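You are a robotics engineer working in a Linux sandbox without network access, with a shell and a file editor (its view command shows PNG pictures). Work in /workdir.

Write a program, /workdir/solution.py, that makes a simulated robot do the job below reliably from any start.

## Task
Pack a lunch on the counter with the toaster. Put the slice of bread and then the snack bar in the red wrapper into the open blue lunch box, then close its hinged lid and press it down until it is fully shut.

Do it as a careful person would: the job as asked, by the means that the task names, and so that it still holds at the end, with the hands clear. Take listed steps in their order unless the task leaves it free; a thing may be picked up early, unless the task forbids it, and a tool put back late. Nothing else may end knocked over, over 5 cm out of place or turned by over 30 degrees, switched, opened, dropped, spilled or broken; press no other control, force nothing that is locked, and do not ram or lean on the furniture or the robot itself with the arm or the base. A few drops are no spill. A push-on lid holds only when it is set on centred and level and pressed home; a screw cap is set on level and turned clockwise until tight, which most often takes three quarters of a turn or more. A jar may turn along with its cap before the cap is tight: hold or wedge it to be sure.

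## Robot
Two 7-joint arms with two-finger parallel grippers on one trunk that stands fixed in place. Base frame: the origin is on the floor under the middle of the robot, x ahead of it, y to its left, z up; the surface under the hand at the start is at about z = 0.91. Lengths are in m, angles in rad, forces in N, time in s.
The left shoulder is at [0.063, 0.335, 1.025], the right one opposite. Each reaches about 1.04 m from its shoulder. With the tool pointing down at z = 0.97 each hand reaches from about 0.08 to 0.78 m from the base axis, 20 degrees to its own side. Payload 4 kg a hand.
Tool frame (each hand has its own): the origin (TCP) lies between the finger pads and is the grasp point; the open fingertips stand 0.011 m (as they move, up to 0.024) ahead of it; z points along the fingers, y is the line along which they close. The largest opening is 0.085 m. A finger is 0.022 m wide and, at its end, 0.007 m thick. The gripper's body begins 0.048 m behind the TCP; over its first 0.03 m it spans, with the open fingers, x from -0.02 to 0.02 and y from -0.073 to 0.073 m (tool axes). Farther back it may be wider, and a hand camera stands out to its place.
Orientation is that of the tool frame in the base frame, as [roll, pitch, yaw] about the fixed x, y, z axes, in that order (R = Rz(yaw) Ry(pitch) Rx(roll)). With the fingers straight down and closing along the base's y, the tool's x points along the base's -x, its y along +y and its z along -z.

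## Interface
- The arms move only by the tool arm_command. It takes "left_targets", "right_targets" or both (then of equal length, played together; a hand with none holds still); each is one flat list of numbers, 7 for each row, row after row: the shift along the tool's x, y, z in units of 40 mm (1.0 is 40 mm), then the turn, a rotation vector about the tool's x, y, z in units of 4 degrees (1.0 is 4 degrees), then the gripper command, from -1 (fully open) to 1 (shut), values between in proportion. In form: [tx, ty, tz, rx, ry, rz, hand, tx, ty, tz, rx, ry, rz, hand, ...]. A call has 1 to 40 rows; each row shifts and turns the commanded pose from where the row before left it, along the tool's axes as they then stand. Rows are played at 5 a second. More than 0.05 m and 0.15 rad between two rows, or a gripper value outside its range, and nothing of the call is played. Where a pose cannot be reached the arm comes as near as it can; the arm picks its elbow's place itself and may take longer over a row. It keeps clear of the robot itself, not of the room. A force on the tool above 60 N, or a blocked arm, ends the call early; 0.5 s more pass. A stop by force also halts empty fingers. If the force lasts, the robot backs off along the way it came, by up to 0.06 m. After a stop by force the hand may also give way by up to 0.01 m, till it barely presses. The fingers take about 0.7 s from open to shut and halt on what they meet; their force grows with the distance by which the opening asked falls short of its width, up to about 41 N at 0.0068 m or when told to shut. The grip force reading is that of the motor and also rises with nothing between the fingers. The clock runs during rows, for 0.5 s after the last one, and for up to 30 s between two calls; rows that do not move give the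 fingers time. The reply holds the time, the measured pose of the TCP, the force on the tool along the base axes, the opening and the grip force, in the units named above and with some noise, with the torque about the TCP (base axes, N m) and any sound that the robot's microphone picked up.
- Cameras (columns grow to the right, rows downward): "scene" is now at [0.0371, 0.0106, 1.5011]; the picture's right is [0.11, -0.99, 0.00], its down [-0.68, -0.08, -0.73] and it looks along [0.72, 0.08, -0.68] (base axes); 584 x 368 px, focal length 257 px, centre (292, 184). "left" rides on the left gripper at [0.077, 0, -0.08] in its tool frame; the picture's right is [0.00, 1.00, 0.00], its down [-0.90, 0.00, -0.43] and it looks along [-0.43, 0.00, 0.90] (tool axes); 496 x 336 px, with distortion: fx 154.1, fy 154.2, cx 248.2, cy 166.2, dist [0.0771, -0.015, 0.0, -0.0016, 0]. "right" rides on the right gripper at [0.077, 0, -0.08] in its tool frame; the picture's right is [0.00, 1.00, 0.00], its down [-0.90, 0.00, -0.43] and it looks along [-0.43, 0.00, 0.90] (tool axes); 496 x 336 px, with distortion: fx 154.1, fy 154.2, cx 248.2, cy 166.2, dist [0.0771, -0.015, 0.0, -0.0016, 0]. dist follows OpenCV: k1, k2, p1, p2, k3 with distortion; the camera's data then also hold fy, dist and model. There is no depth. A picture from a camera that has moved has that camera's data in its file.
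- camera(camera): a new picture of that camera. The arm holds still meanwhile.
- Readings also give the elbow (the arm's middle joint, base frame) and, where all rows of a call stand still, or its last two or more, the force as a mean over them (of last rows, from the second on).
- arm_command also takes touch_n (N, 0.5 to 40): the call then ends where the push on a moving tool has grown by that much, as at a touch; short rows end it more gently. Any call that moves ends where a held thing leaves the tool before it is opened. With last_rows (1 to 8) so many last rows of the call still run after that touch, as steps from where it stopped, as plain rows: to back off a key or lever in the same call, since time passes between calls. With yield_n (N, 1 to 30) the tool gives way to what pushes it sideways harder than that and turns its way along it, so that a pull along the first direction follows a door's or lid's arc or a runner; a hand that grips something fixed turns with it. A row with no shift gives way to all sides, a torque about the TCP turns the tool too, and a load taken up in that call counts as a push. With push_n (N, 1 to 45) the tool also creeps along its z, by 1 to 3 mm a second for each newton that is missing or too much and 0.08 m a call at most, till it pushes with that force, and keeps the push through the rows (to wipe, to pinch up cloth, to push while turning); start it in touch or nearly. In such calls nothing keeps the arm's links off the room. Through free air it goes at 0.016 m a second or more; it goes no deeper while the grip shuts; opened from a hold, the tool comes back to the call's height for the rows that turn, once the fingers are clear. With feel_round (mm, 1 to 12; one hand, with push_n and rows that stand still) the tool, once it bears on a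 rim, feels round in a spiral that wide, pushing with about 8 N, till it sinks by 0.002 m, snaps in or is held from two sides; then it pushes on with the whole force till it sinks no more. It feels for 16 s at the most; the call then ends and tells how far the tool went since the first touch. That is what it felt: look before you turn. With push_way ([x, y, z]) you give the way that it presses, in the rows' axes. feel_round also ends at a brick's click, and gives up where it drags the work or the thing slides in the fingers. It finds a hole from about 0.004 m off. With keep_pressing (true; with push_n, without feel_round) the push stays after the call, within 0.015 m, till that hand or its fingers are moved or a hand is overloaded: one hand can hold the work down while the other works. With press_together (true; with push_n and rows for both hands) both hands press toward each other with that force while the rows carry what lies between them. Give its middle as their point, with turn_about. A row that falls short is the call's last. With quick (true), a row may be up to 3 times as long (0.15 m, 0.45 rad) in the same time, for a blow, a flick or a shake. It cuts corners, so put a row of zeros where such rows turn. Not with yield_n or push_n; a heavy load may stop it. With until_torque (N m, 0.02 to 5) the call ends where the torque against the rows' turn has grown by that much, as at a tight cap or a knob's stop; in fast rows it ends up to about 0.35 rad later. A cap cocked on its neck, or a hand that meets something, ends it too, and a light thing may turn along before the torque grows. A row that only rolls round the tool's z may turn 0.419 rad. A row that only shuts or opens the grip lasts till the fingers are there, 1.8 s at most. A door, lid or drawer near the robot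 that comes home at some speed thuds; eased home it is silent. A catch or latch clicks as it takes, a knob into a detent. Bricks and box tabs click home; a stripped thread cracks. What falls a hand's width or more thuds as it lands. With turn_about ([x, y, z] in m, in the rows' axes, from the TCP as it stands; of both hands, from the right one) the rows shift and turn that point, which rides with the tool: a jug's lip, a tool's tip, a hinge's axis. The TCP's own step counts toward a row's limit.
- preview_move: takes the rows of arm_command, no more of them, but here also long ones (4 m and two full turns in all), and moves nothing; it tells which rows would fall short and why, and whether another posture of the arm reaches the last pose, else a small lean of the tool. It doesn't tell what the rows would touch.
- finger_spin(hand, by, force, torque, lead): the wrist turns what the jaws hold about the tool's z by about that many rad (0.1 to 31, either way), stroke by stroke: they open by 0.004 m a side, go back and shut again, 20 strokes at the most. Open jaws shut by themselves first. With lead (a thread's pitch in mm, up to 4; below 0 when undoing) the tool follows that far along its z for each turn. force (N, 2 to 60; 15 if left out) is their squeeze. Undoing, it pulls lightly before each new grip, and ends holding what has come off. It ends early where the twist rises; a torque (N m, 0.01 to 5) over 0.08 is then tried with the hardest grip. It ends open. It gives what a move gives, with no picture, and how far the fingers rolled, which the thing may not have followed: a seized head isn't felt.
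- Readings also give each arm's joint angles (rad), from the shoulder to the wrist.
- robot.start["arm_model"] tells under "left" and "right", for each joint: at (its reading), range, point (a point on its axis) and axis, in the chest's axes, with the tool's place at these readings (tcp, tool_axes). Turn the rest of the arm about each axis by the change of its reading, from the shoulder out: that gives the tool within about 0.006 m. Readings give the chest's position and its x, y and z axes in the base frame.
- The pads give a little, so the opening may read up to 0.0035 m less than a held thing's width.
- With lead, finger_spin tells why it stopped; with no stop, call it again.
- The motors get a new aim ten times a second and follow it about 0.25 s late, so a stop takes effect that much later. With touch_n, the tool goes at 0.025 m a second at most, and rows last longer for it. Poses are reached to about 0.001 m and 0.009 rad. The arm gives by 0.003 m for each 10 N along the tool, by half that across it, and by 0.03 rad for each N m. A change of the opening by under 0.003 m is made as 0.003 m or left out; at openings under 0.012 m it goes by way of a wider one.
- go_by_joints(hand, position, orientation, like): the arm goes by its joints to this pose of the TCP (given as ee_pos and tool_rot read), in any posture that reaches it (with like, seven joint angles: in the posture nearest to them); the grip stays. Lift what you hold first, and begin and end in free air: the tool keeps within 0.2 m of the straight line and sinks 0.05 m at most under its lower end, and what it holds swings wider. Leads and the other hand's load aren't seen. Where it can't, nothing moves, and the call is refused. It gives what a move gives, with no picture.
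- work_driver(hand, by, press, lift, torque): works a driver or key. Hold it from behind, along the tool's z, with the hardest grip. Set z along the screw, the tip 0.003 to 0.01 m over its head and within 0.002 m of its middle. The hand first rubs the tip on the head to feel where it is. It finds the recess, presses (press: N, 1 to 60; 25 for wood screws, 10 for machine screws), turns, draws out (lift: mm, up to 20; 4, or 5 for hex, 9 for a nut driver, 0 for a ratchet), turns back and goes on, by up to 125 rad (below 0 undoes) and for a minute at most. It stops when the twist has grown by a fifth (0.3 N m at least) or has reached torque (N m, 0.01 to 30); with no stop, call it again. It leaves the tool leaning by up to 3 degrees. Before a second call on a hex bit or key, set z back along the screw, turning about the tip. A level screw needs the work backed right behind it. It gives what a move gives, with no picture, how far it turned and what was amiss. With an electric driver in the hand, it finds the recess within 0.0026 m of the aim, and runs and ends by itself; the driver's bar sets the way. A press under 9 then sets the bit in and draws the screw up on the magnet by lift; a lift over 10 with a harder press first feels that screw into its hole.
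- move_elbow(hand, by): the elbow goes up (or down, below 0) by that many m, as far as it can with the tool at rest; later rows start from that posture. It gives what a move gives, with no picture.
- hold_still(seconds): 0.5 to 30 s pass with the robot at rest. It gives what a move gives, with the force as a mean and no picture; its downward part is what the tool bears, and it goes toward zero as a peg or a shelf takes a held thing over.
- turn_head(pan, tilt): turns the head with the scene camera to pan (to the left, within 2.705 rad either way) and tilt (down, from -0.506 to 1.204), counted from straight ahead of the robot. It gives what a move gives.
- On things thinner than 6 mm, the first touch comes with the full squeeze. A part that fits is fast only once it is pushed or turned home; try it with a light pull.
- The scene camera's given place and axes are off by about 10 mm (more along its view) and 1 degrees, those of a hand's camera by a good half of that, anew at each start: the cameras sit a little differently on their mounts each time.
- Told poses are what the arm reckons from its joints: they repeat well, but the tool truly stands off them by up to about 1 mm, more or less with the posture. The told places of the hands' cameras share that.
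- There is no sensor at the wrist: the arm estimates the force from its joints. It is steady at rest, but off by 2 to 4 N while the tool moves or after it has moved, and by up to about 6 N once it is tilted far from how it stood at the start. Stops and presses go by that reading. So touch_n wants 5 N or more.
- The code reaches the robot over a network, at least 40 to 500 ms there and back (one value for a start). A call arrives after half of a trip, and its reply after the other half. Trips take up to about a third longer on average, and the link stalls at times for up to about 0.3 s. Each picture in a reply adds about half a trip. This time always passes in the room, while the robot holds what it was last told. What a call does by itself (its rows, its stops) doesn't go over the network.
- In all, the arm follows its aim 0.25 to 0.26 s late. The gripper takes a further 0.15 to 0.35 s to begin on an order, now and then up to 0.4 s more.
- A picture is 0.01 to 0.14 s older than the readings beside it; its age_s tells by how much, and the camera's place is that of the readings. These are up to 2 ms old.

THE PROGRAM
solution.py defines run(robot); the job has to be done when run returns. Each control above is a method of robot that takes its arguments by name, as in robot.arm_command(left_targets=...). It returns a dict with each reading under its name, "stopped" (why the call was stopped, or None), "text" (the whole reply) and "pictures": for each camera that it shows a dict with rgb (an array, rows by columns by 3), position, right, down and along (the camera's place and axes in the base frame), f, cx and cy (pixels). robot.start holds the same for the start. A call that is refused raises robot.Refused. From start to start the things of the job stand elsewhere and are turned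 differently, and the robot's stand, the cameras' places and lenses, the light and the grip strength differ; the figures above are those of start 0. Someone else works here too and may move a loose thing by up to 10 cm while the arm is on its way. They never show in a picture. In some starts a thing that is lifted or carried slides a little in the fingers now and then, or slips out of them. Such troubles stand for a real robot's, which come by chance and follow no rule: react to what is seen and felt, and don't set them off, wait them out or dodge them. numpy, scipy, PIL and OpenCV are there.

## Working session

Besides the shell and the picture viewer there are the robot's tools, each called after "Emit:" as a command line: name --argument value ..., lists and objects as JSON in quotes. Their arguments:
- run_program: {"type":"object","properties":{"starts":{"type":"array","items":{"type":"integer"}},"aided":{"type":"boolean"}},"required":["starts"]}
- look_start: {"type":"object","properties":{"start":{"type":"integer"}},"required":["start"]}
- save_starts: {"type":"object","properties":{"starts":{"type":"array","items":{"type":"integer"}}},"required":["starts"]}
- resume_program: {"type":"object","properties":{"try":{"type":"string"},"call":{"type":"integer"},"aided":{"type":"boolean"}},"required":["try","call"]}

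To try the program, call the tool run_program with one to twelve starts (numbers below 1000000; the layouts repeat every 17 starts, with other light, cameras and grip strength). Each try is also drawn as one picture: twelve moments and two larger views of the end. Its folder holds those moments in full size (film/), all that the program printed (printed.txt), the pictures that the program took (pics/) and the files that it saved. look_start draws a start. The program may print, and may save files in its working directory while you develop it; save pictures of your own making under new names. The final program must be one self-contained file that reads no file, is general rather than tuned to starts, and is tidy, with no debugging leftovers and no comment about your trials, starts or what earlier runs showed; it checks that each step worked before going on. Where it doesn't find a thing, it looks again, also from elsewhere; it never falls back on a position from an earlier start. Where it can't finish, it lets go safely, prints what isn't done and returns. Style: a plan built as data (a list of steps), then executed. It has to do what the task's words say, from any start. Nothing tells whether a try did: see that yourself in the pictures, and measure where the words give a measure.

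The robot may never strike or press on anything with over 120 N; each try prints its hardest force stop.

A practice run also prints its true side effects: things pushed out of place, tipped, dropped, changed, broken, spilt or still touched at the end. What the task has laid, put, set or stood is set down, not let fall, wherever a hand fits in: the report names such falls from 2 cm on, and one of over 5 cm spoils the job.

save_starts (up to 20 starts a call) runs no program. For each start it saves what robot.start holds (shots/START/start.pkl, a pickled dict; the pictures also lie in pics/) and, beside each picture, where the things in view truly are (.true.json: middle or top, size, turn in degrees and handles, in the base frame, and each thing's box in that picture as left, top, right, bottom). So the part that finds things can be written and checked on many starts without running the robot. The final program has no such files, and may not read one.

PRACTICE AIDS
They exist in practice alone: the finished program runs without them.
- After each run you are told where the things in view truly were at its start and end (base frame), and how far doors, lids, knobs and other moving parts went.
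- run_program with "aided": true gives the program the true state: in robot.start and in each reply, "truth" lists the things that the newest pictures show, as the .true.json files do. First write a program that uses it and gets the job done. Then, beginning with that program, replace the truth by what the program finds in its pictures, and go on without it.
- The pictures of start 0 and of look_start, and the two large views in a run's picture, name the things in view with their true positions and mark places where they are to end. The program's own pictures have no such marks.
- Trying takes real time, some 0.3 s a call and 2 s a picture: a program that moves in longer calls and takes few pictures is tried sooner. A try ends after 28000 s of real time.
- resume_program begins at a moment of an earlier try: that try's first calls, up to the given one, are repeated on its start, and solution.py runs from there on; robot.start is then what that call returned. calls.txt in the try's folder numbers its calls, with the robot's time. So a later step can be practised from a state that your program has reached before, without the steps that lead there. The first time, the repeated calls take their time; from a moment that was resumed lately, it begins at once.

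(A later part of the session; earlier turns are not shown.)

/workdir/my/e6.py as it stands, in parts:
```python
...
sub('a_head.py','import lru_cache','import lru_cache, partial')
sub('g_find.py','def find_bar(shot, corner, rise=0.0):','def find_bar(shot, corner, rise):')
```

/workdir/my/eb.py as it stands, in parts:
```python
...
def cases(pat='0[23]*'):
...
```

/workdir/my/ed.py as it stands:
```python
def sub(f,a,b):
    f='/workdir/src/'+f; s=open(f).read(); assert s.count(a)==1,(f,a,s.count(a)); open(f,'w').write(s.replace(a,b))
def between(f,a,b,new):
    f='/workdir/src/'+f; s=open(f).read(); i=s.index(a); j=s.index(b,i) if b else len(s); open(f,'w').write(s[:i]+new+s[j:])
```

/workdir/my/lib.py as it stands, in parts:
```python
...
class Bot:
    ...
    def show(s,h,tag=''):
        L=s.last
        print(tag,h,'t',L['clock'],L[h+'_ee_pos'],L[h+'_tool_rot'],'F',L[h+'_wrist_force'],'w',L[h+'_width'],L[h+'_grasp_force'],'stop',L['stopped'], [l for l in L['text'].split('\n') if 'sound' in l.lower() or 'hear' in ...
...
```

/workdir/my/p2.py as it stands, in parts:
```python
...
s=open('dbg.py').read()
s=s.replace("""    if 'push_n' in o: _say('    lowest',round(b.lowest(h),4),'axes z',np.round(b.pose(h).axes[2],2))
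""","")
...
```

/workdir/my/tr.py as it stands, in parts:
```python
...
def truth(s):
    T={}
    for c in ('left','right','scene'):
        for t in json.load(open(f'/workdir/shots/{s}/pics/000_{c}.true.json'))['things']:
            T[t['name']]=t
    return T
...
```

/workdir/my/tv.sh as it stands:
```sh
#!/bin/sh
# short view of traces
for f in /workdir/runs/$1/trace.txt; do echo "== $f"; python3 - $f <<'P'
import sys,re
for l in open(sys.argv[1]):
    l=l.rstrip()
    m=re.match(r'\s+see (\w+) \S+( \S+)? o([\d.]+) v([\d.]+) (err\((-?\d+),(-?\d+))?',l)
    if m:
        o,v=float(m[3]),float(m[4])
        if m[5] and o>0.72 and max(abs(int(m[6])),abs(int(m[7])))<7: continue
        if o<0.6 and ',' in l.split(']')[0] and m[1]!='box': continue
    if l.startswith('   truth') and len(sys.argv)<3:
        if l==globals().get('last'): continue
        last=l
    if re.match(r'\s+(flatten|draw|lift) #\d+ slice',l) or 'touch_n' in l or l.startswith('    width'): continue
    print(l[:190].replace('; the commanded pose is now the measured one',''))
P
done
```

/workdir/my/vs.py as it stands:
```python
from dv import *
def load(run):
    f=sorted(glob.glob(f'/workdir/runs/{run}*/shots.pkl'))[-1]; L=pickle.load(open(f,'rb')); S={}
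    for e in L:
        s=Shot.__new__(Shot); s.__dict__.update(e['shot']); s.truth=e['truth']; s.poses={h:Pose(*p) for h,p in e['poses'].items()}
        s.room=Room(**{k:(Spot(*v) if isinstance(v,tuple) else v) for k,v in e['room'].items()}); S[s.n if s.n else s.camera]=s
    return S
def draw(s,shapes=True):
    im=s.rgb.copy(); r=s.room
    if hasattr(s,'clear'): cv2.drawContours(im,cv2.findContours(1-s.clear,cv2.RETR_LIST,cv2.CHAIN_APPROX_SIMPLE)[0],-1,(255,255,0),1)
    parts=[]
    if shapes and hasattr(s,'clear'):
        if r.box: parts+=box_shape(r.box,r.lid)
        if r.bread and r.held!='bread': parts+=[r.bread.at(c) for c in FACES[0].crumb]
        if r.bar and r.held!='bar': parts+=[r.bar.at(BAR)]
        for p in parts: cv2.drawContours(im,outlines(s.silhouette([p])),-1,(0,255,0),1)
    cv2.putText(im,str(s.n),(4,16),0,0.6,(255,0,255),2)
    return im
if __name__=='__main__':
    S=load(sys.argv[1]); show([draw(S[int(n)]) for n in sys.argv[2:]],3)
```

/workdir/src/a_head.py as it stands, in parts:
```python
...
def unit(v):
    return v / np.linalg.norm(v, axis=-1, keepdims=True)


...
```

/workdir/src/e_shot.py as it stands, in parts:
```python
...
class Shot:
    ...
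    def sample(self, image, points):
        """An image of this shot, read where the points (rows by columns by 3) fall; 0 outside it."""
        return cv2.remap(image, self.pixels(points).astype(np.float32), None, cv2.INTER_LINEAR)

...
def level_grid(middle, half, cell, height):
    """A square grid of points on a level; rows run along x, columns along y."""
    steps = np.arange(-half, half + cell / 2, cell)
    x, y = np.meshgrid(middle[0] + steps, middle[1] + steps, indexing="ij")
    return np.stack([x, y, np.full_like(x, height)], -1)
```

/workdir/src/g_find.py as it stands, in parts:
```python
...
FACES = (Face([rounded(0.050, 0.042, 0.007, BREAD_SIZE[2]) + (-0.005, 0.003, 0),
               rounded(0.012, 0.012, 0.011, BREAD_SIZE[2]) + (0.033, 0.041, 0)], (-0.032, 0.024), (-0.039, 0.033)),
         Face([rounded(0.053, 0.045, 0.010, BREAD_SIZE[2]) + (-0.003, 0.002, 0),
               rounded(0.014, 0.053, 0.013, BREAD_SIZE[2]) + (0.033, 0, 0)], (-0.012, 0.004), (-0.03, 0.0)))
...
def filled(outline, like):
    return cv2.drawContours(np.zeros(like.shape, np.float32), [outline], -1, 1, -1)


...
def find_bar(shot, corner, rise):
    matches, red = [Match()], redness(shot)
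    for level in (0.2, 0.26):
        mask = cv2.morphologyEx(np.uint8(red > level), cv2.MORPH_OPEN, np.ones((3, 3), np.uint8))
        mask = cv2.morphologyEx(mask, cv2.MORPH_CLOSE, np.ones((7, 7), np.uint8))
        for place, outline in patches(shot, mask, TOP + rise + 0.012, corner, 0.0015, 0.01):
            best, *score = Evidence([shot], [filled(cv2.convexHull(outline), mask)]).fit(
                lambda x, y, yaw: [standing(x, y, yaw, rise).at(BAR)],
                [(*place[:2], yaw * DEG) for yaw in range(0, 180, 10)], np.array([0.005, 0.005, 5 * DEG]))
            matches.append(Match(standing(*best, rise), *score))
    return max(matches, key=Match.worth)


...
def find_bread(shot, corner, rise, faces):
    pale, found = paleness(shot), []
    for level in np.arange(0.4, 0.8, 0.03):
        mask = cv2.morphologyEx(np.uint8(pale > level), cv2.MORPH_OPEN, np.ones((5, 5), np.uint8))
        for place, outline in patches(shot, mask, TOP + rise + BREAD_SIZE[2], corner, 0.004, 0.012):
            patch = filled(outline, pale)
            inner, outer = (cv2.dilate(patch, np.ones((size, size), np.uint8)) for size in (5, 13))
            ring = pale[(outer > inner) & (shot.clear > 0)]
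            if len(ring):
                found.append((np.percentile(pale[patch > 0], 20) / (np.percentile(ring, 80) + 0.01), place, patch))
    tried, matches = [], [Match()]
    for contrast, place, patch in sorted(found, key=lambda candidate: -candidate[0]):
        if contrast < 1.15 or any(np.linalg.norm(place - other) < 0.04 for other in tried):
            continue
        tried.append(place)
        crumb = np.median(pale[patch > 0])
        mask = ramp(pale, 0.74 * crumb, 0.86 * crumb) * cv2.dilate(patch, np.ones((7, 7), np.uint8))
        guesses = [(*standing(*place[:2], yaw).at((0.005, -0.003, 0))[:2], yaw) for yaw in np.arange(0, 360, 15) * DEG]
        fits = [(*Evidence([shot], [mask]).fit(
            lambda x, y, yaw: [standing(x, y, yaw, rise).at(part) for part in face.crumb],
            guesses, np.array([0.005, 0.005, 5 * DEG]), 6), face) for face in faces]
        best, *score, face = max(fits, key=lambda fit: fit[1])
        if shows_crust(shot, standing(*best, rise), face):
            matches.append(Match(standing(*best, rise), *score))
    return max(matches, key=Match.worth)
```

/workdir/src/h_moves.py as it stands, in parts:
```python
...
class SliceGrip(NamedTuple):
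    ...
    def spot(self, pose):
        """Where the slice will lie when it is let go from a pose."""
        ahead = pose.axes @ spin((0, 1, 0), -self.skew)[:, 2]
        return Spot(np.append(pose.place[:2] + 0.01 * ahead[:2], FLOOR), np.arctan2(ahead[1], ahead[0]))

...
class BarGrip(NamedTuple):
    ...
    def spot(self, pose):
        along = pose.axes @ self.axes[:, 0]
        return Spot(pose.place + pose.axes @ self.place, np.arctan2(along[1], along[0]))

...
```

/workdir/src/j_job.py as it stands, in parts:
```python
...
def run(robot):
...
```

Emit:
run_program --starts '[0,1,2,3,4,6]' --aided true

```text
start 0: the program ran to its end; ended at 425 s after 175 calls; force stops 0; side effects: none; picture: runs/034_start0/film.png
truly, at the start (base frame, m): slice of bread middle [0.422, 0.044, 0.917]; lunch box middle [0.712, 0.015, 0.931], turned 180.0 degrees; snack bar middle [0.352, -0.134, 0.921], turned 90.0 degrees; lunch box lid middle [0.711, -0.097, 1.02], turned to 105.0 degrees (shut 0.0, open 105.0); lime middle [0.45, -0.305, 0.933], turned -90.0 degrees; range oven dial middle [0.332, 0.25, 0.857], turned to 0.0 degrees (shut 0.0, open 260.0); toaster browning dial middle [0.571, -0.28, 0.948], turned to 100.0 degrees (shut 0.0, open 250.0); toaster lever middle [0.681, -0.25, 1.036], slid to -0.0 (shut 0.0, open 0.076); range front right knob middle [0.332, 0.354, 0.857], turned to 180.0 degrees (shut 180.0, open 0.0); toaster middle [0.712, -0.25, 1.005], turned -90.0 degrees
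truly, at the end (base frame, m): slice of bread middle [0.744, 0.013, 0.921]; lunch box middle [0.712, 0.015, 0.932], turned 180.0 degrees; snack bar middle [0.352, -0.134, 0.921], turned 90.0 degrees; lunch box lid middle [0.711, -0.097, 1.02], turned to 105.0 degrees (shut 0.0, open 105.0); toaster cord middle [0.876, -0.082, 0.937]; toaster plug middle [0.935, 0.0, 1.08], turned -90.0 degrees; toaster middle [0.712, -0.25, 1.005], turned -90.0 degrees; top stove counter drawer middle [0.574, -0.14, 0.778], slid to 0.0 (shut 0.0, open 0.475); sponge middle [0.41, 0.83, 0.926]; range front left knob middle [0.332, 0.665, 0.857], turned to 180.0 degrees (shut 180.0, open 0.0); saucepan lid middle [0.5, 0.671, 1.035], turned -90.0 degrees; range back left knob middle [0.332, 0.561, 0.857], turned to 180.0 degrees (shut 180.0, open 0.0); saucepan middle [0.5, 0.587, 0.969], turned -90.0 degrees; lime middle [0.45, -0.305, 0.933], turned -90.0 degrees; second stove counter drawer middle [0.574, -0.14, 0.635], slid to 0.0 (shut 0.0, open 0.475); range back right knob middle [0.332, 0.457, 0.857], turned to 180.0 degrees (shut 180.0, open 0.0)
truly, parts that move: lunch box lid turns from 0 (shut) to 105 (open) degrees: 105 at the start, 105 to 105 on the way, 105 at the end; range oven dial turns from 0 (shut) to 260 (open) degrees: 0 at the start, 0 to 0 on the way, 0 at the end; toaster browning dial turns from 0 (shut) to 250 (open) degrees: 100 at the start, 100 to 100 on the way, 100 at the end; toaster lever slides from 0 (shut) to 76 (open) mm: -0 at the start, -0 to -0 on the way, -0 at the end; range front right knob turns from 180 (shut) to 0 (open) degrees: 180 at the start, 180 to 180 on the way, 180 at the end; range back right knob turns from 180 (shut) to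 0 (open) degrees: 180 at the start, 180 to 180 on the way, 180 at the end; range back left knob turns from 180 (shut) to 0 (open) degrees: 180 at the start, 180 to 180 on the way, 180 at the end; range front left knob turns from 180 (shut) to 0 (open) degrees: 180 at the start, 180 to 180 on the way, 180 at the end
Setback at 'lay the bread in the box': the bread slipped out of the fingers
Setback at 'slide the bread to the counter's edge': the bread is no longer seen where it was
Setback at 'take the bread': there is no clear way to take the bread
Setback at 'slide the bread to the counter's edge': the bread is no longer seen where it was
Done: the bread and the snack bar are in the lunch box, and its lid is shut.

start 1: the program ran to its end; ended at 584 s after 213 calls; force stops 0; side effects: none; picture: runs/034_start1/film.png
truly, at the start (base frame, m): slice of bread middle [0.401, 0.04, 0.917]; lunch box middle [0.668, -0.002, 0.931], turned 155.0 degrees; snack bar middle [0.431, -0.105, 0.921], turned -21.0 degrees; lunch box lid middle [0.62, -0.103, 1.02], turned to 105.0 degrees (shut 0.0, open 105.0); lime middle [0.478, -0.27, 0.933], turned -90.0 degrees; toaster cancel button middle [0.575, -0.22, 0.948], slid to -0.0 (shut 0.0, open 0.002); range oven dial middle [0.332, 0.25, 0.857], turned to 0.0 degrees (shut 0.0, open 260.0); toaster browning dial middle [0.571, -0.28, 0.948], turned to 100.0 degrees (shut 0.0, open 250.0); toaster lever middle [0.681, -0.25, 1.036], slid to -0.0 (shut 0.0, open 0.076); range front right knob middle [0.332, 0.354, 0.857], turned to 180.0 degrees (shut 180.0, open 0.0); toaster middle [0.712, -0.25, 1.005], turned -90.0 degrees
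truly, at the end (base frame, m): slice of bread middle [0.683, -0.008, 0.921]; lunch box middle [0.668, -0.002, 0.932], turned 155.0 degrees; snack bar middle [0.431, -0.105, 0.921], turned -21.0 degrees; lunch box lid middle [0.62, -0.103, 1.02], turned to 105.0 degrees (shut 0.0, open 105.0); toaster lever middle [0.681, -0.25, 1.036], slid to -0.0 (shut 0.0, open 0.076); toaster middle [0.712, -0.25, 1.005], turned -90.0 degrees; toaster cord middle [0.876, -0.082, 0.937]; toaster plug middle [0.935, 0.0, 1.08], turned -90.0 degrees; top stove counter drawer middle [0.574, -0.14, 0.778], slid to 0.0 (shut 0.0, open 0.475); toaster browning dial middle [0.571, -0.28, 0.948], turned to 100.0 degrees (shut 0.0, open 250.0); lime middle [0.478, -0.27, 0.933], turned -90.0 degrees; range oven dial middle [0.332, 0.25, 0.857], turned to 0.0 degrees (shut 0.0, open 260.0)
truly, parts that move: lunch box lid turns from 0 (shut) to 105 (open) degrees: 105 at the start, 105 to 105 on the way, 105 at the end; toaster cancel button slides from 0 (shut) to 2 (open) mm: -0 at the start, -0 to -0 on the way, -0 at the end; range oven dial turns from 0 (shut) to 260 (open) degrees: 0 at the start, 0 to 0 on the way, 0 at the end; toaster browning dial turns from 0 (shut) to 250 (open) degrees: 100 at the start, 100 to 100 on the way, 100 at the end; toaster lever slides from 0 (shut) to 76 (open) mm: -0 at the start, -0 to -0 on the way, -0 at the end; range front right knob turns from 180 (shut) to 0 (open) degrees: 180 at the start, 180 to 180 on the way, 180 at the end; range back right knob turns from 180 (shut) to 0 (open) degrees: 180 at the start, 180 to 180 on the way, 180 at the end; range back left knob turns from 180 (shut) to 0 (open) degrees: 180 at the start, 180 to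 180 on the way, 180 at the end
Setback at 'lay the bread in the box': the bread slipped out of the fingers
Setback at 'slide the bread to the counter's edge': the bread is no longer seen where it was
Done: the bread and the snack bar are in the lunch box, and its lid is shut.

start 2: the program ran to its end; ended at 342 s after 152 calls; force stops 0; side effects: bread was dropped, not set down; slice of bread was let fall 20 cm into its place; picture: runs/034_start2/film.png
truly, at the start (base frame, m): slice of bread middle [0.419, 0.149, 0.917]; lunch box middle [0.672, 0.028, 0.931], turned 41.0 degrees; snack bar middle [0.376, -0.009, 0.921], turned -72.0 degrees; lunch box lid middle [0.598, 0.112, 1.02], turned to 105.0 degrees (shut 0.0, open 105.0); lime middle [0.45, -0.174, 0.933], turned -90.0 degrees; toaster browning dial middle [0.571, -0.23, 0.948], turned to 100.0 degrees (shut 0.0, open 250.0); range oven dial middle [0.332, 0.3, 0.857], turned to 0.0 degrees (shut 0.0, open 260.0); toaster lever middle [0.681, -0.2, 1.036], slid to -0.0 (shut 0.0, open 0.076); range front right knob middle [0.332, 0.404, 0.857], turned to 180.0 degrees (shut 180.0, open 0.0); toaster middle [0.712, -0.2, 1.005], turned -90.0 degrees
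truly, at the end (base frame, m): slice of bread middle [0.666, 0.03, 0.921]; lunch box middle [0.672, 0.028, 0.932], turned 41.0 degrees; snack bar middle [0.376, -0.009, 0.921], turned -72.0 degrees; lunch box lid middle [0.598, 0.112, 1.02], turned to 105.0 degrees (shut 0.0, open 105.0); toaster lever middle [0.681, -0.2, 1.036], slid to -0.0 (shut 0.0, open 0.076); toaster middle [0.712, -0.2, 1.005], turned -90.0 degrees; toaster browning dial middle [0.571, -0.23, 0.948], turned to 100.0 degrees (shut 0.0, open 250.0); toaster cord middle [0.876, -0.032, 0.937]; top stove counter drawer middle [0.574, -0.09, 0.778], slid to 0.0 (shut 0.0, open 0.475); lime middle [0.45, -0.174, 0.933], turned -90.0 degrees; toaster plug middle [0.935, 0.05, 1.08], turned -90.0 degrees; range front left knob middle [0.332, 0.715, 0.857], turned to 180.0 degrees (shut 180.0, open 0.0); saucepan lid middle [0.5, 0.721, 1.035], turned -90.0 degrees; range back left knob middle [0.332, 0.611, 0.857], turned to 180.0 degrees (shut 180.0, open 0.0); saucepan middle [0.5, 0.637, 0.969], turned -90.0 degrees; range back right knob middle [0.332, 0.507, 0.857], turned to 180.0 degrees (shut 180.0, open 0.0)
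truly, parts that move: lunch box lid turns from 0 (shut) to 105 (open) degrees: 105 at the start, 105 to 105 on the way, 105 at the end; toaster browning dial turns from 0 (shut) to 250 (open) degrees: 100 at the start, 100 to 100 on the way, 100 at the end; range oven dial turns from 0 (shut) to 260 (open) degrees: 0 at the start, 0 to 0 on the way, 0 at the end; toaster lever slides from 0 (shut) to 76 (open) mm: -0 at the start, -0 to -0 on the way, -0 at the end; range front right knob turns from 180 (shut) to 0 (open) degrees: 180 at the start, 180 to 180 on the way, 180 at the end; range back right knob turns from 180 (shut) to 0 (open) degrees: 180 at the start, 180 to 180 on the way, 180 at the end; range back left knob turns from 180 (shut) to 0 (open) degrees: 180 at the start, 180 to 180 on the way, 180 at the end; range front left knob turns from 180 (shut) to 0 (open) degrees: 180 at the start, 180 to 180 on the way, 180 at the end
Setback at 'lay the bread in the box': the bread slipped out of the fingers
Setback at 'ease the bread flat': the bread is no longer seen where it was
Done: the bread and the snack bar are in the lunch box, and its lid is shut.

start 3: the program ran to its end; ended at 947 s after 370 calls; force stops 0; side effects: bread is folded, crumpled or torn; picture: runs/034_start3/film.png
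truly, at the start (base frame, m): slice of bread middle [0.386, 0.1, 0.917]; lunch box middle [0.578, 0.032, 0.931], turned 74.0 degrees; snack bar middle [0.317, -0.034, 0.921], turned 72.0 degrees; lunch box lid middle [0.471, 0.063, 1.02], turned to 105.0 degrees (shut 0.0, open 105.0); lime middle [0.4, -0.23, 0.933], turned -90.0 degrees; toaster cancel button middle [0.525, -0.22, 0.948], slid to -0.0 (shut 0.0, open 0.002); toaster browning dial middle [0.521, -0.28, 0.948], turned to 100.0 degrees (shut 0.0, open 250.0); toaster lever middle [0.631, -0.25, 1.036], slid to -0.0 (shut 0.0, open 0.076); range oven dial middle [0.282, 0.25, 0.857], turned to 0.0 degrees (shut 0.0, open 260.0); toaster middle [0.662, -0.25, 1.005], turned -90.0 degrees; range front right knob middle [0.282, 0.354, 0.857], turned to 180.0 degrees (shut 180.0, open 0.0)
truly, at the end (base frame, m): slice of bread middle [0.588, 0.058, 0.921]; lunch box middle [0.578, 0.032, 0.932], turned 74.0 degrees; snack bar middle [0.317, -0.034, 0.921], turned 72.0 degrees; lunch box lid middle [0.471, 0.063, 1.02], turned to 105.0 degrees (shut 0.0, open 105.0); saucepan lid middle [0.45, 0.671, 1.035], turned -90.0 degrees; sponge middle [0.36, 0.83, 0.926]; range front left knob middle [0.282, 0.665, 0.857], turned to 180.0 degrees (shut 180.0, open 0.0); saucepan middle [0.45, 0.587, 0.969], turned -90.0 degrees; range back left knob middle [0.282, 0.561, 0.857], turned to 180.0 degrees (shut 180.0, open 0.0); range back right knob middle [0.282, 0.457, 0.857], turned to 180.0 degrees (shut 180.0, open 0.0)
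truly, parts that move: lunch box lid turns from 0 (shut) to 105 (open) degrees: 105 at the start, 105 to 105 on the way, 105 at the end; toaster cancel button slides from 0 (shut) to 2 (open) mm: -0 at the start, -0 to -0 on the way, -0 at the end; toaster browning dial turns from 0 (shut) to 250 (open) degrees: 100 at the start, 100 to 100 on the way, 100 at the end; toaster lever slides from 0 (shut) to 76 (open) mm: -0 at the start, -0 to -0 on the way, -0 at the end; range oven dial turns from 0 (shut) to 260 (open) degrees: 0 at the start, 0 to 0 on the way, 0 at the end; range front right knob turns from 180 (shut) to 0 (open) degrees: 180 at the start, 180 to 180 on the way, 180 at the end; range back right knob turns from 180 (shut) to 0 (open) degrees: 180 at the start, 180 to 180 on the way, 180 at the end; range back left knob turns from 180 (shut) to 0 (open) degrees: 180 at the start, 180 to 180 on the way, 180 at the end
Setback at 'lay the bread in the box': the bread slipped out of the fingers
Setback at 'slide the bread to the counter's edge': the bread is no longer seen where it was
Setback at 'lay the bread in the box': the bread is not where it was expected
Setback at 'find the bread': the bread is not where it was expected
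Setback at 'find the bread': the bread was not found
Setback at 'find the bread': the bread is not where it was expected
Not done: find the bread; slide the bread to the counter's edge; take the bread; lay the bread in the box; ease the bread flat

start 4: the program ran to its end; ended at 261 s after 108 calls; force stops 0; side effects: bread was dropped, not set down; slice of bread was let fall 5 cm into its place; picture: runs/034_start4/film.png
truly, at the start (base frame, m): slice of bread middle [0.433, 0.163, 0.917]; lunch box middle [0.662, 0.027, 0.931], turned -64.0 degrees; snack bar middle [0.372, -0.015, 0.921], turned 123.0 degrees; lunch box lid middle [0.762, 0.076, 1.02], turned to 105.0 degrees (shut 0.0, open 105.0); lime middle [0.45, -0.27, 0.933], turned -90.0 degrees; toaster cancel button middle [0.575, -0.17, 0.948], slid to -0.0 (shut 0.0, open 0.002); range oven dial middle [0.332, 0.3, 0.857], turned to 0.0 degrees (shut 0.0, open 260.0); toaster browning dial middle [0.571, -0.23, 0.948], turned to 100.0 degrees (shut 0.0, open 250.0); toaster lever middle [0.681, -0.2, 1.036], slid to -0.0 (shut 0.0, open 0.076); range front right knob middle [0.332, 0.404, 0.857], turned to 180.0 degrees (shut 180.0, open 0.0); toaster middle [0.712, -0.2, 1.005], turned -90.0 degrees
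truly, at the end (base frame, m): slice of bread middle [0.696, -0.031, 0.938]; lunch box middle [0.662, 0.027, 0.932], turned -64.0 degrees; snack bar middle [0.372, -0.015, 0.921], turned 123.0 degrees; lunch box lid middle [0.762, 0.076, 1.02], turned to 105.0 degrees (shut 0.0, open 105.0); range front left knob middle [0.332, 0.715, 0.857], turned to 180.0 degrees (shut 180.0, open 0.0); saucepan lid middle [0.5, 0.721, 1.035], turned -90.0 degrees; range back left knob middle [0.332, 0.611, 0.857], turned to 180.0 degrees (shut 180.0, open 0.0); sponge middle [0.41, 0.88, 0.926]; saucepan middle [0.5, 0.637, 0.969], turned -90.0 degrees; range back right knob middle [0.332, 0.507, 0.857], turned to 180.0 degrees (shut 180.0, open 0.0)
truly, parts that move: lunch box lid turns from 0 (shut) to 105 (open) degrees: 105 at the start, 105 to 105 on the way, 105 at the end; toaster cancel button slides from 0 (shut) to 2 (open) mm: -0 at the start, -0 to -0 on the way, -0 at the end; range oven dial turns from 0 (shut) to 260 (open) degrees: 0 at the start, 0 to 0 on the way, 0 at the end; toaster browning dial turns from 0 (shut) to 250 (open) degrees: 100 at the start, 100 to 100 on the way, 100 at the end; toaster lever slides from 0 (shut) to 76 (open) mm: -0 at the start, -0 to -0 on the way, -0 at the end; range front right knob turns from 180 (shut) to 0 (open) degrees: 180 at the start, 180 to 180 on the way, 180 at the end; range back right knob turns from 180 (shut) to 0 (open) degrees: 180 at the start, 180 to 180 on the way, 180 at the end; range back left knob turns from 180 (shut) to 0 (open) degrees: 180 at the start, 180 to 180 on the way, 180 at the end
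Setback at 'lay the bread in the box': the bread slipped out of the fingers
Setback at 'ease the bread flat': there is no clear way to ease the bread flat
Setback at 'ease the bread flat': there is no clear way to ease the bread flat
Setback at 'ease the bread flat': there is no clear way to ease the bread flat
Setback at 'ease the bread flat': there is no clear way to ease the bread flat
Not done: ease the bread flat

start 6: the program ran to its end; ended at 208 s after 107 calls; force stops 0; side effects: bread was dropped, not set down; slice of bread was let fall 11 cm into its place; picture: runs/034_start6/film.png
truly, at the start (base frame, m): slice of bread middle [0.435, 0.107, 0.917]; lunch box middle [0.65, 0.059, 0.931], turned 176.0 degrees; snack bar middle [0.384, -0.089, 0.921], turned -93.0 degrees; lunch box lid middle [0.643, -0.053, 1.02], turned to 105.0 degrees (shut 0.0, open 105.0); lime middle [0.45, -0.265, 0.933], turned -90.0 degrees; toaster cancel button middle [0.575, -0.17, 0.948], slid to -0.0 (shut 0.0, open 0.002); toaster browning dial middle [0.571, -0.23, 0.948], turned to 100.0 degrees (shut 0.0, open 250.0); toaster lever middle [0.681, -0.2, 1.036], slid to -0.0 (shut 0.0, open 0.076); range oven dial middle [0.332, 0.3, 0.857], turned to 0.0 degrees (shut 0.0, open 260.0); toaster middle [0.712, -0.2, 1.005], turned -90.0 degrees; range front right knob middle [0.332, 0.404, 0.857], turned to 180.0 degrees (shut 180.0, open 0.0)
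truly, at the end (base frame, m): slice of bread middle [0.693, 0.057, 0.923]; lunch box middle [0.65, 0.059, 0.932], turned 176.0 degrees; snack bar middle [0.384, -0.089, 0.921], turned -93.0 degrees; lunch box lid middle [0.643, -0.053, 1.02], turned to 105.0 degrees (shut 0.0, open 105.0); toaster plug middle [0.935, 0.05, 1.08], turned -90.0 degrees; toaster cord middle [0.876, -0.032, 0.937]; toaster lever middle [0.681, -0.2, 1.036], slid to -0.0 (shut 0.0, open 0.076); toaster middle [0.712, -0.2, 1.005], turned -90.0 degrees; top stove counter drawer middle [0.574, -0.09, 0.778], slid to 0.0 (shut 0.0, open 0.475); toaster browning dial middle [0.571, -0.23, 0.948], turned to 100.0 degrees (shut 0.0, open 250.0); range oven dial middle [0.332, 0.3, 0.857], turned to 0.0 degrees (shut 0.0, open 260.0)
truly, parts that move: lunch box lid turns from 0 (shut) to 105 (open) degrees: 105 at the start, 105 to 105 on the way, 105 at the end; toaster cancel button slides from 0 (shut) to 2 (open) mm: -0 at the start, -0 to -0 on the way, -0 at the end; toaster browning dial turns from 0 (shut) to 250 (open) degrees: 100 at the start, 100 to 100 on the way, 100 at the end; toaster lever slides from 0 (shut) to 76 (open) mm: -0 at the start, -0 to -0 on the way, -0 at the end; range oven dial turns from 0 (shut) to 260 (open) degrees: 0 at the start, 0 to 0 on the way, 0 at the end; range front right knob turns from 180 (shut) to 0 (open) degrees: 180 at the start, 180 to 180 on the way, 180 at the end; range back right knob turns from 180 (shut) to 0 (open) degrees: 180 at the start, 180 to 180 on the way, 180 at the end; range back left knob turns from 180 (shut) to 0 (open) degrees: 180 at the start, 180 to 180 on the way, 180 at the end
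Setback at 'lay the bread in the box': the bread slipped out of the fingers
Done: the bread and the snack bar are in the lunch box, and its lid is shut.
```

```bash
cd /workdir/my && ./tv.sh '034_start3' | grep -v 'see ba\|see box' | cut -c1-200 | head -60; grep -h "close #\|clear #\|FORCED\|stop=" ../runs/034_start[013]/trace.txt | sed 's/g0.00//g' | cut -c1-260
```

```text
== /workdir/runs/034_start3/trace.txt
#0 t0 look over the counter
   truth box[0.578,0.032,0.931]74.0/0 bread[0.386,0.1,0.917]/0.923 bar[0.317,-0.034,0.921]72.0/0 lid 105.0
#33 t66 slide the bread to the counter's edge
  plan slide the bread to the edge: r c0.8 az-179 p90 [0.387 0.101 1.012]  0s
   truth box[0.578,0.032,0.932]74.0/0 bread[0.301,0.096,0.916]/0.923 bar[0.317,-0.034,0.921]72.0/0 lid 105.0
#55 t140 take the bread
  plan take the bread: r c3.8 az-1 p45 [0.233 0.11  0.955] [1.57 0.   0.01] 6s
      close #68 slice [-35   7   7] [54 22  7] [ 61 -23  88] [-36 -25  97] w 0.0068 4.0 g0.0065/3.0 g0.0065/3.1 g0.0065/2.5 g0.0065/3.1
      clear #73 slice [53 20  2] [-34   7   6] [-48  21  87] [60 37 89] w 0.0065 2.2 g0.0065/2.9 g0.0065/3.0 g0.0065/2.9 g0.0065/2.7
   truth box[0.578,0.032,0.932]74.0/0 bread[0.34,0.097,0.967]/1.022 bar[0.317,-0.034,0.921]72.0/0 lid 105.0
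#77 t187 lay the bread in the box
  FORCED DROP at 19 33 [0.511 0.236 1.144]
  #81 t195 arm_command stop=None ['heard: thud'] g0.0087/0.1 g0.0087/0.1 g0.0087/0.1 g0.0087/0.0 g0.0055/0.1 g0.0055/0.1 g0.0055/0.1 g0.0055/0.1 g0.0029/0.0 g0.0029/0.2 g0.0029/0.1 g0.0029/0
  SETBACK the bread slipped out of the fingers
   truth box[0.578,0.032,0.932]74.0/0 bread[0.674,0.247,0.924]/0.933 bar[0.317,-0.034,0.921]72.0/0 lid 105.0
  #98 back_off r [0.561 0.214 1.139] [ 0.035  0.06  -0.   ]
#98 t222 find the bread
    see bread [107] o0.00 v0.00
    see bread [113] o0.00 v0.00
    see bread [116] o0.00 v0.00
#125 t285 slide the bread to the counter's edge
  plan slide the bread to the edge: l c1.6 az14 p90 [0.678 0.245 1.012]  0s
  #128 REFUSED go_by_joints it found no way there; nothing moved [ 1.42  0.83  1.36  1.45 -0.52  0.12  0.29] [ 0.92  1.16  1.68  1.62 -0.74 -0.15  0.73]
    see bread [141] o0.00 v0.00
  plan slide the bread to the edge: l c0.9 az15 p90 [0.676 0.247 1.012]  0s
    see bread [151] o0.53 v0.50 err(-64,177 yaw-14)
  SETBACK the bread is no longer seen where it was
   truth box[0.578,0.032,0.932]74.0/0 bread[0.675,0.247,0.924]/0.933 bar[0.317,-0.034,0.921]72.0/0 lid 105.0
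  #152 back_off l [0.674 0.245 0.95 ] [-0.    0.    0.07]
#152 t387 slide the bread to the counter's edge
  plan slide the bread to the edge: l c0.9 az14 p90 [0.673 0.246 1.012]  0s
    see bread [154] o0.00 v0.00
  plan slide the bread to the edge: l c0.9 az15 p90 [0.676 0.247 1.012]  0s
    see bread [161] o0.81 v0.32 err(-186,-11 yaw24)
    see bread [164] o0.61 v0.41 err(-74,171 yaw8)
  #167 t462 arm_command stop=None ['heard: rip']
   truth box[0.578,0.032,0.932]74.0/0 bread[0.302,0.097,0.916]/0.925 bar[0.317,-0.034,0.921]72.0/0 lid 105.0
#171 t466 take the bread
  plan take the bread: r c5.6 az10 p43 [0.234 0.093 0.954] [-1.57  0.24 -0.01] 9s
    see bread [186] o0.68 v0.81 err(-9,2 yaw167)
      close #190 slice [-32  -5  -1] [ 58 -26  31] [-48  28  85] [ 37  21 110] w 0.0068 3.3 g0.0065/2.9 g0.0065/2.4 g0.0065/2.3 g0.0065/2.3
      clear #195 slice [-37  -7   5] [ 62 -24  26] [-55 -26  83] [ 32 -34 108] w 0.0065 2.5 g0.0065/3.1 g0.0065/2.2 g0.0065/2.7 g0.0065/2.8
   truth box[0.578,0.032,0.932]74.0/0 bread[0.34,0.088,0.966]/1.021 bar[0.317,-0.034,0.921]72.0/0 lid 105.0
#199 t534 lay the bread in the box
      carry #202 slice [-38  -4   6] [ 57 -28  28] [ 44 -31  70] [-57 -27  83] w 0.0065 2.4
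      lower #205 slice [-37  -6   5] [ 58 -23  32] [-51  26  88] [ 32  23 109] w 0.0065 2.6
  #213 joints r 3.3s from [-0.26  1.26 -1.7   0.8   0.46  1.04  2.05] like [-0.62  1.35 -1.88  0.79  0.32  1.24  1.48] got [-0.64  1.14 -1.26  0.79 -0.37  1.26  1.79]
    see bread [230] o0.00 v0.00
    see bread [233] o0.00 v0.00
    see bread [245] o0.00 v0.00
  SETBACK the bread is not where it was expected
   truth box[0.578,0.032,0.932]74.0/0 bread[0.588,0.058,0.921]/0.929 bar[0.317,-0.034,0.921]72.0/0 lid 105.0
  #246 back_off r [0.599 0.016 1.013] [ 0.069 -0.    -0.001]
#246 t651 find the bread
    see bread [256] o0.00 v0.00
    see bread [262] o0.00 v0.00
    see bread [266] o0.73 v1.00 err(11,-9 yaw-119)
    see bread [275] o0.69 v1.00 err(1,-2 yaw-110)
    see bread [278] o0.69 v1.00 err(2,-3 yaw-110)
      close #56 slice [42 -9  4] [-46  -9   7] [-50  29  92] [48 27 97] w 0.0065 4.1 65/3.0 65/2.7 65/2.4 65/2.7
      clear #61 slice [-46  -8   6] [ 45 -11   8] [ 55 -31  89] [-54 -30  91] w 0.006 2.5 60/2.1 60/2.5 60/2.6 60/2.7
  FORCED DROP at 6 24 [ 0.461 -0.003  1.069] g0.0100/0.0 g0.0100/0.0 g0.0100/0.0 g0.0100/0.0 60/0.1 60/0.1 60/0.0 60/0.3 32/0.0 32/0.1 32/0.1 32/0.0
      close #147 slice [-50 -10   8] [ 51 -11  18] [-51  33  92] [ 37  32 100] w 0.0092 2.1 88/2.0 88/1.5 88/1.6 88/1.7
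      clear #152 slice [-53 -13  12] [ 52 -16  20] [-53 -31  95] [ 39 -37 101] w 0.0088 1.6 88/1.2 88/1.5 88/1.7 88/1.1
      close #64 slice [-52 -15  11] [ 51 -11  18] [-47  31  94] [43 29 95] w 0.0067 4.3 64/3.0 64/2.7 64/2.7 64/3.0
      clear #69 slice [-54 -18  12] [ 51 -11  15] [-47 -36  95] [ 45 -31  95] w 0.0059 2.8 59/2.4 59/2.7 59/3.1 59/2.1
  FORCED DROP at 5 21 [0.447 0.089 1.058] g0.0101/0.1 g0.0101/0.1 g0.0101/0.0 g0.0101/0.1 67/0.0 67/0.2 67/0.1 67/0.1 28/0.1 28/0.1 28/0.0 28/0.0
      close #180 slice [-43 -10  -1] [45 -9  1] [50 23 88] [-47  24  93] w 0.0101 2.3 95/1.8 95/1.3 95/1.1 95/1.3
      clear #185 slice [44 -7 -1] [-47 -11   4] [ 54 -30  85] [-55 -33  86] w 0.0095 1.3 95/0.9 95/1.4 95/1.3 95/1.3
      close #68 slice [-35   7   7] [54 22  7] [ 61 -23  88] [-36 -25  97] w 0.0068 4.0 65/3.0 65/3.1 65/2.5 65/3.1
      clear #73 slice [53 20  2] [-34   7   6] [-48  21  87] [60 37 89] w 0.0065 2.2 65/2.9 65/3.0 65/2.9 65/2.7
  FORCED DROP at 19 33 [0.511 0.236 1.144]
  #81 t195 arm_command stop=None ['heard: thud'] 87/0.1 87/0.1 87/0.1 87/0.0 55/0.1 55/0.1 55/0.1 55/0.1 29/0.0 29/0.2 29/0.1 29/0.1
  #167 t462 arm_command stop=None ['heard: rip']
      close #190 slice [-32  -5  -1] [ 58 -26  31] [-48  28  85] [ 37  21 110] w 0.0068 3.3 65/2.9 65/2.4 65/2.3 65/2.3
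      clear #195 slice [-37  -7   5] [ 62 -24  26] [-55 -26  83] [ 32 -34 108] w 0.0065 2.5 65/3.1 65/2.2 65/2.7 65/2.8
```

```bash
cd /workdir/my && cat > z16.py <<'E'
from vs import *
def crop(s):
    c=np.array(s.truth['slice of bread']['centre']); g=level_grid(c,0.11,0.0006,c[2]+0.006); im=np.ascontiguousarray(s.sample(s.rgb,g)[::-1,::-1]); cv2.putText(im,str(s.n),(4,16),0,0.6,(255,0,255),2); return im
ims=[]
for a in sys.argv[1:]:
    r,n=a.split(':'); S=load(r); K=[k for k in S if isinstance(k,int) and S[k].camera!='scene']; n=int(n); n=K[n] if n<0 else min(K,key=lambda k:abs(k-n)); ims.append(crop(S[n])); print(a,n,S[n].truth['slice of bread'])
show(ims,4)
E
python3 z16.py 034_start0:-1 034_start1:-1 034_start2:-1 034_start3:-1 034_start3:-4 034_start3:190 034_start4:-1 034_start6:-1
```

```text
034_start0:-1 175 {'name': 'slice of bread', 'centre': [0.744, 0.013, 0.921], 'corners': [[0.797, -0.031, 0.924], [0.796, 0.058, 0.925], [0.693, 0.058, 0.921], [0.7, -0.039, 0.924]], 'top_z': 0.927}
034_start1:-1 213 {'name': 'slice of bread', 'centre': [0.683, -0.008, 0.921], 'corners': [[0.746, 0.019, 0.924], [0.656, 0.055, 0.917], [0.617, -0.025, 0.925], [0.708, -0.071, 0.921]], 'top_z': 0.927}
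034_start2:-1 151 {'name': 'slice of bread', 'centre': [0.666, 0.03, 0.921], 'corners': [[0.734, 0.025, 0.924], [0.681, 0.097, 0.925], [0.599, 0.038, 0.921], [0.661, -0.038, 0.924]], 'top_z': 0.927}
034_start3:-1 360 {'name': 'slice of bread', 'centre': [0.588, 0.058, 0.921], 'corners': [[0.648, 0.091, 0.924], [0.564, 0.122, 0.925], [0.526, 0.036, 0.924], [0.62, -0.001, 0.924]], 'top_z': 0.929}
034_start3:-4 345 {'name': 'slice of bread', 'centre': [0.588, 0.058, 0.921], 'corners': [[0.648, 0.091, 0.924], [0.564, 0.122, 0.925], [0.526, 0.036, 0.924], [0.62, -0.001, 0.924]], 'top_z': 0.929}
034_start3:190 186 {'name': 'slice of bread', 'centre': [0.302, 0.097, 0.916], 'corners': [[0.362, 0.131, 0.921], [0.27, 0.155, 0.917], [0.249, 0.055, 0.912], [0.345, 0.044, 0.92]], 'top_z': 0.925}
034_start4:-1 103 {'name': 'slice of bread', 'centre': [0.696, -0.031, 0.938], 'corners': [[0.76, -0.027, 0.962], [0.714, 0.032, 0.925], [0.632, -0.019, 0.923], [0.679, -0.089, 0.965]], 'top_z': 0.978}
034_start6:-1 107 {'name': 'slice of bread', 'centre': [0.693, 0.057, 0.923], 'corners': [[0.745, 0.1, 0.93], [0.649, 0.109, 0.924], [0.635, 0.021, 0.925], [0.73, 0.0, 0.922]], 'top_z': 0.945}
```

View /workdir/my/z.png

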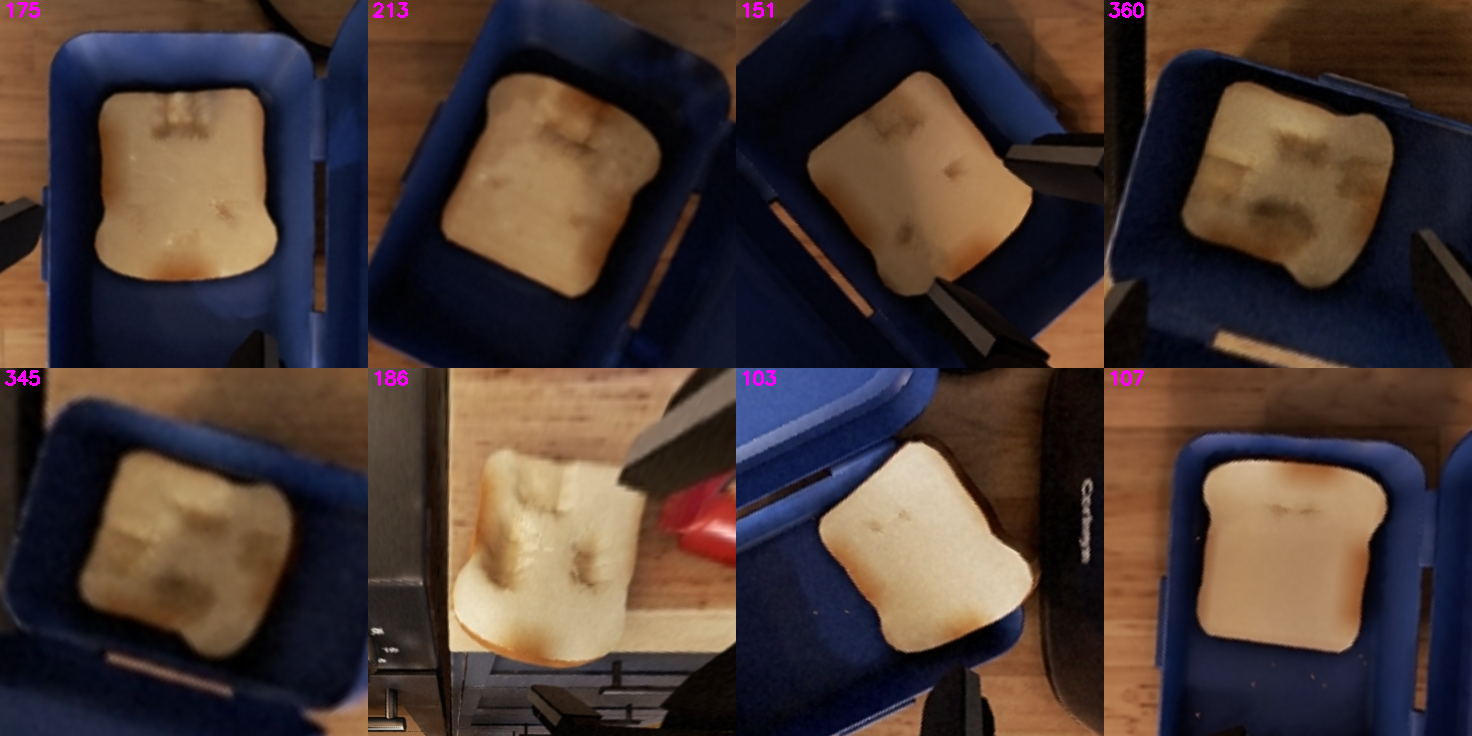

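```bash
cd /workdir/my && cat > eb2.py <<'E'
from eb import *
import dv
R=[]
for pat in sys.argv[2:]:
  for s in cases(pat):
    if s.camera=='scene' or s.vis<0.5: continue
    if s.rise and (s.vis<0.9 or unit(s.place-s.true.place)[2]<0.75): continue
    tum=s.run.startswith('034') and s.n>100 or s.run=='033_start141' and s.n>105
    m=find_bread(s,s.room.corner,s.rise,FACES[:1+tum])
    e=np.linalg.norm((m.spot.place-s.true.place)[:2]) if m.spot else 9
    R.append((s.run,s.n,tum,s.rise>0,m.overlap,m.in_view,e))
pickle.dump(R,open(sys.argv[1],'wb'))
E
cat > eb3.py <<'E'
import pickle,sys,numpy as np
Rs=[pickle.load(open(f,'rb')) for f in sys.argv[1:]]
for R in Rs:
  for tum in (0,1):
    for box in (0,1):
        A=np.array([r[4:] for r in R if r[2]==tum and r[3]==box]); ok=(A[:,0]>=0.72)&(A[:,1]>=0.45)
        print('tum',tum,'box',box,'n',len(A),'good',(ok&(A[:,2]<0.007)).sum(),'off',(ok&(A[:,2]>=0.007)&(A[:,2]<0.02)).sum(),'false',(ok&(A[:,2]>=0.02)).sum(),'med o %.2f e %.1f e90 %.1f'%(np.median(A[ok,0]),np.median(A[ok,2])*1000,np.percentile(A[ok,2],90)*1000))
  print([(r[0][4:],r[1],round(r[4],2),round(r[5],2),round(r[6]*1000)) for r in R if r[4]>=0.72 and r[5]>=0.45 and r[6]>=0.007])
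E
export OMP_NUM_THREADS=1; python3 eb2.py a.pkl '03*' & sleep 4; cat > e7.py <<'E'
from ed import *
sub('g_find.py','''                found.append((np.percentile(pale[patch > 0], 20) / (np.percentile(ring, 80) + 0.01), place, patch))''','''                contrast = np.percentile(pale[patch > 0], 20) / (np.percentile(ring, 80) + 0.01)
                found.append((contrast, place, filled(cv2.convexHull(outline), pale)))''')
sub('g_find.py','''np.ones((7, 7), np.uint8))
        guesses =''','''np.ones((7, 7), np.uint8))
        inside = cv2.distanceTransform(np.uint8(patch), cv2.DIST_L2, 3)
        mask[inside > 0.12 * inside.max()] = 1      # finger marks are darker than the crumb
        guesses =''')
E
cp ../src/g_find.py g_find.bak; python3 e7.py; python3 eb2.py b.pkl '03*'; wait; python3 eb3.py a.pkl b.pkl
```

```text
tum 0 box 0 n 153 good 141 off 0 false 0 med o 0.94 e 1.7 e90 4.5
tum 0 box 1 n 19 good 19 off 0 false 0 med o 0.93 e 1.6 e90 2.5
tum 1 box 0 n 61 good 25 off 2 false 0 med o 0.83 e 3.3 e90 4.3
tum 1 box 1 n 41 good 19 off 2 false 0 med o 0.85 e 2.5 e90 3.7
[('start0', 143, 0.72, 0.75, 8), ('start1', 152, 0.73, 0.92, 10), ('start2', 138, 0.88, 0.75, 11), ('start2', 144, 0.88, 0.75, 12)]
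tum 0 box 0 n 153 good 127 off 3 false 1 med o 0.95 e 1.7 e90 4.5
tum 0 box 1 n 19 good 19 off 0 false 0 med o 0.95 e 1.5 e90 2.5
tum 1 box 0 n 61 good 21 off 4 false 0 med o 0.92 e 3.3 e90 8.2
tum 1 box 1 n 41 good 25 off 3 false 0 med o 0.92 e 2.4 e90 6.2
[('start123', 48, 0.9, 1.0, 16), ('start124', 55, 0.83, 0.79, 20), ('start125', 60, 0.76, 0.88, 9), ('start141', 230, 0.77, 0.86, 8), ('start141', 233, 0.78, 0.51, 9), ('start141', 236, 0.76, 0.81, 8), ('start141', 239, 0.79, 0.5, 9), ('start0', 52, 0.82, 0.78, 16), ('start1', 117, 0.85, 1.0, 9), ('start1', 126, 0.85, 1.0, 9), ('start1', 141, 0.85, 1.0, 9)]/workdir/src/g_find.py:41: RuntimeWarning: divide by zero encountered in divide
  return np.clip((x - low) / (high - low), 0, 1).astype(np.float32)
/workdir/src/g_find.py:41: RuntimeWarning: invalid value encountered in divide
  return np.clip((x - low) / (high - low), 0, 1).astype(np.float32)
```

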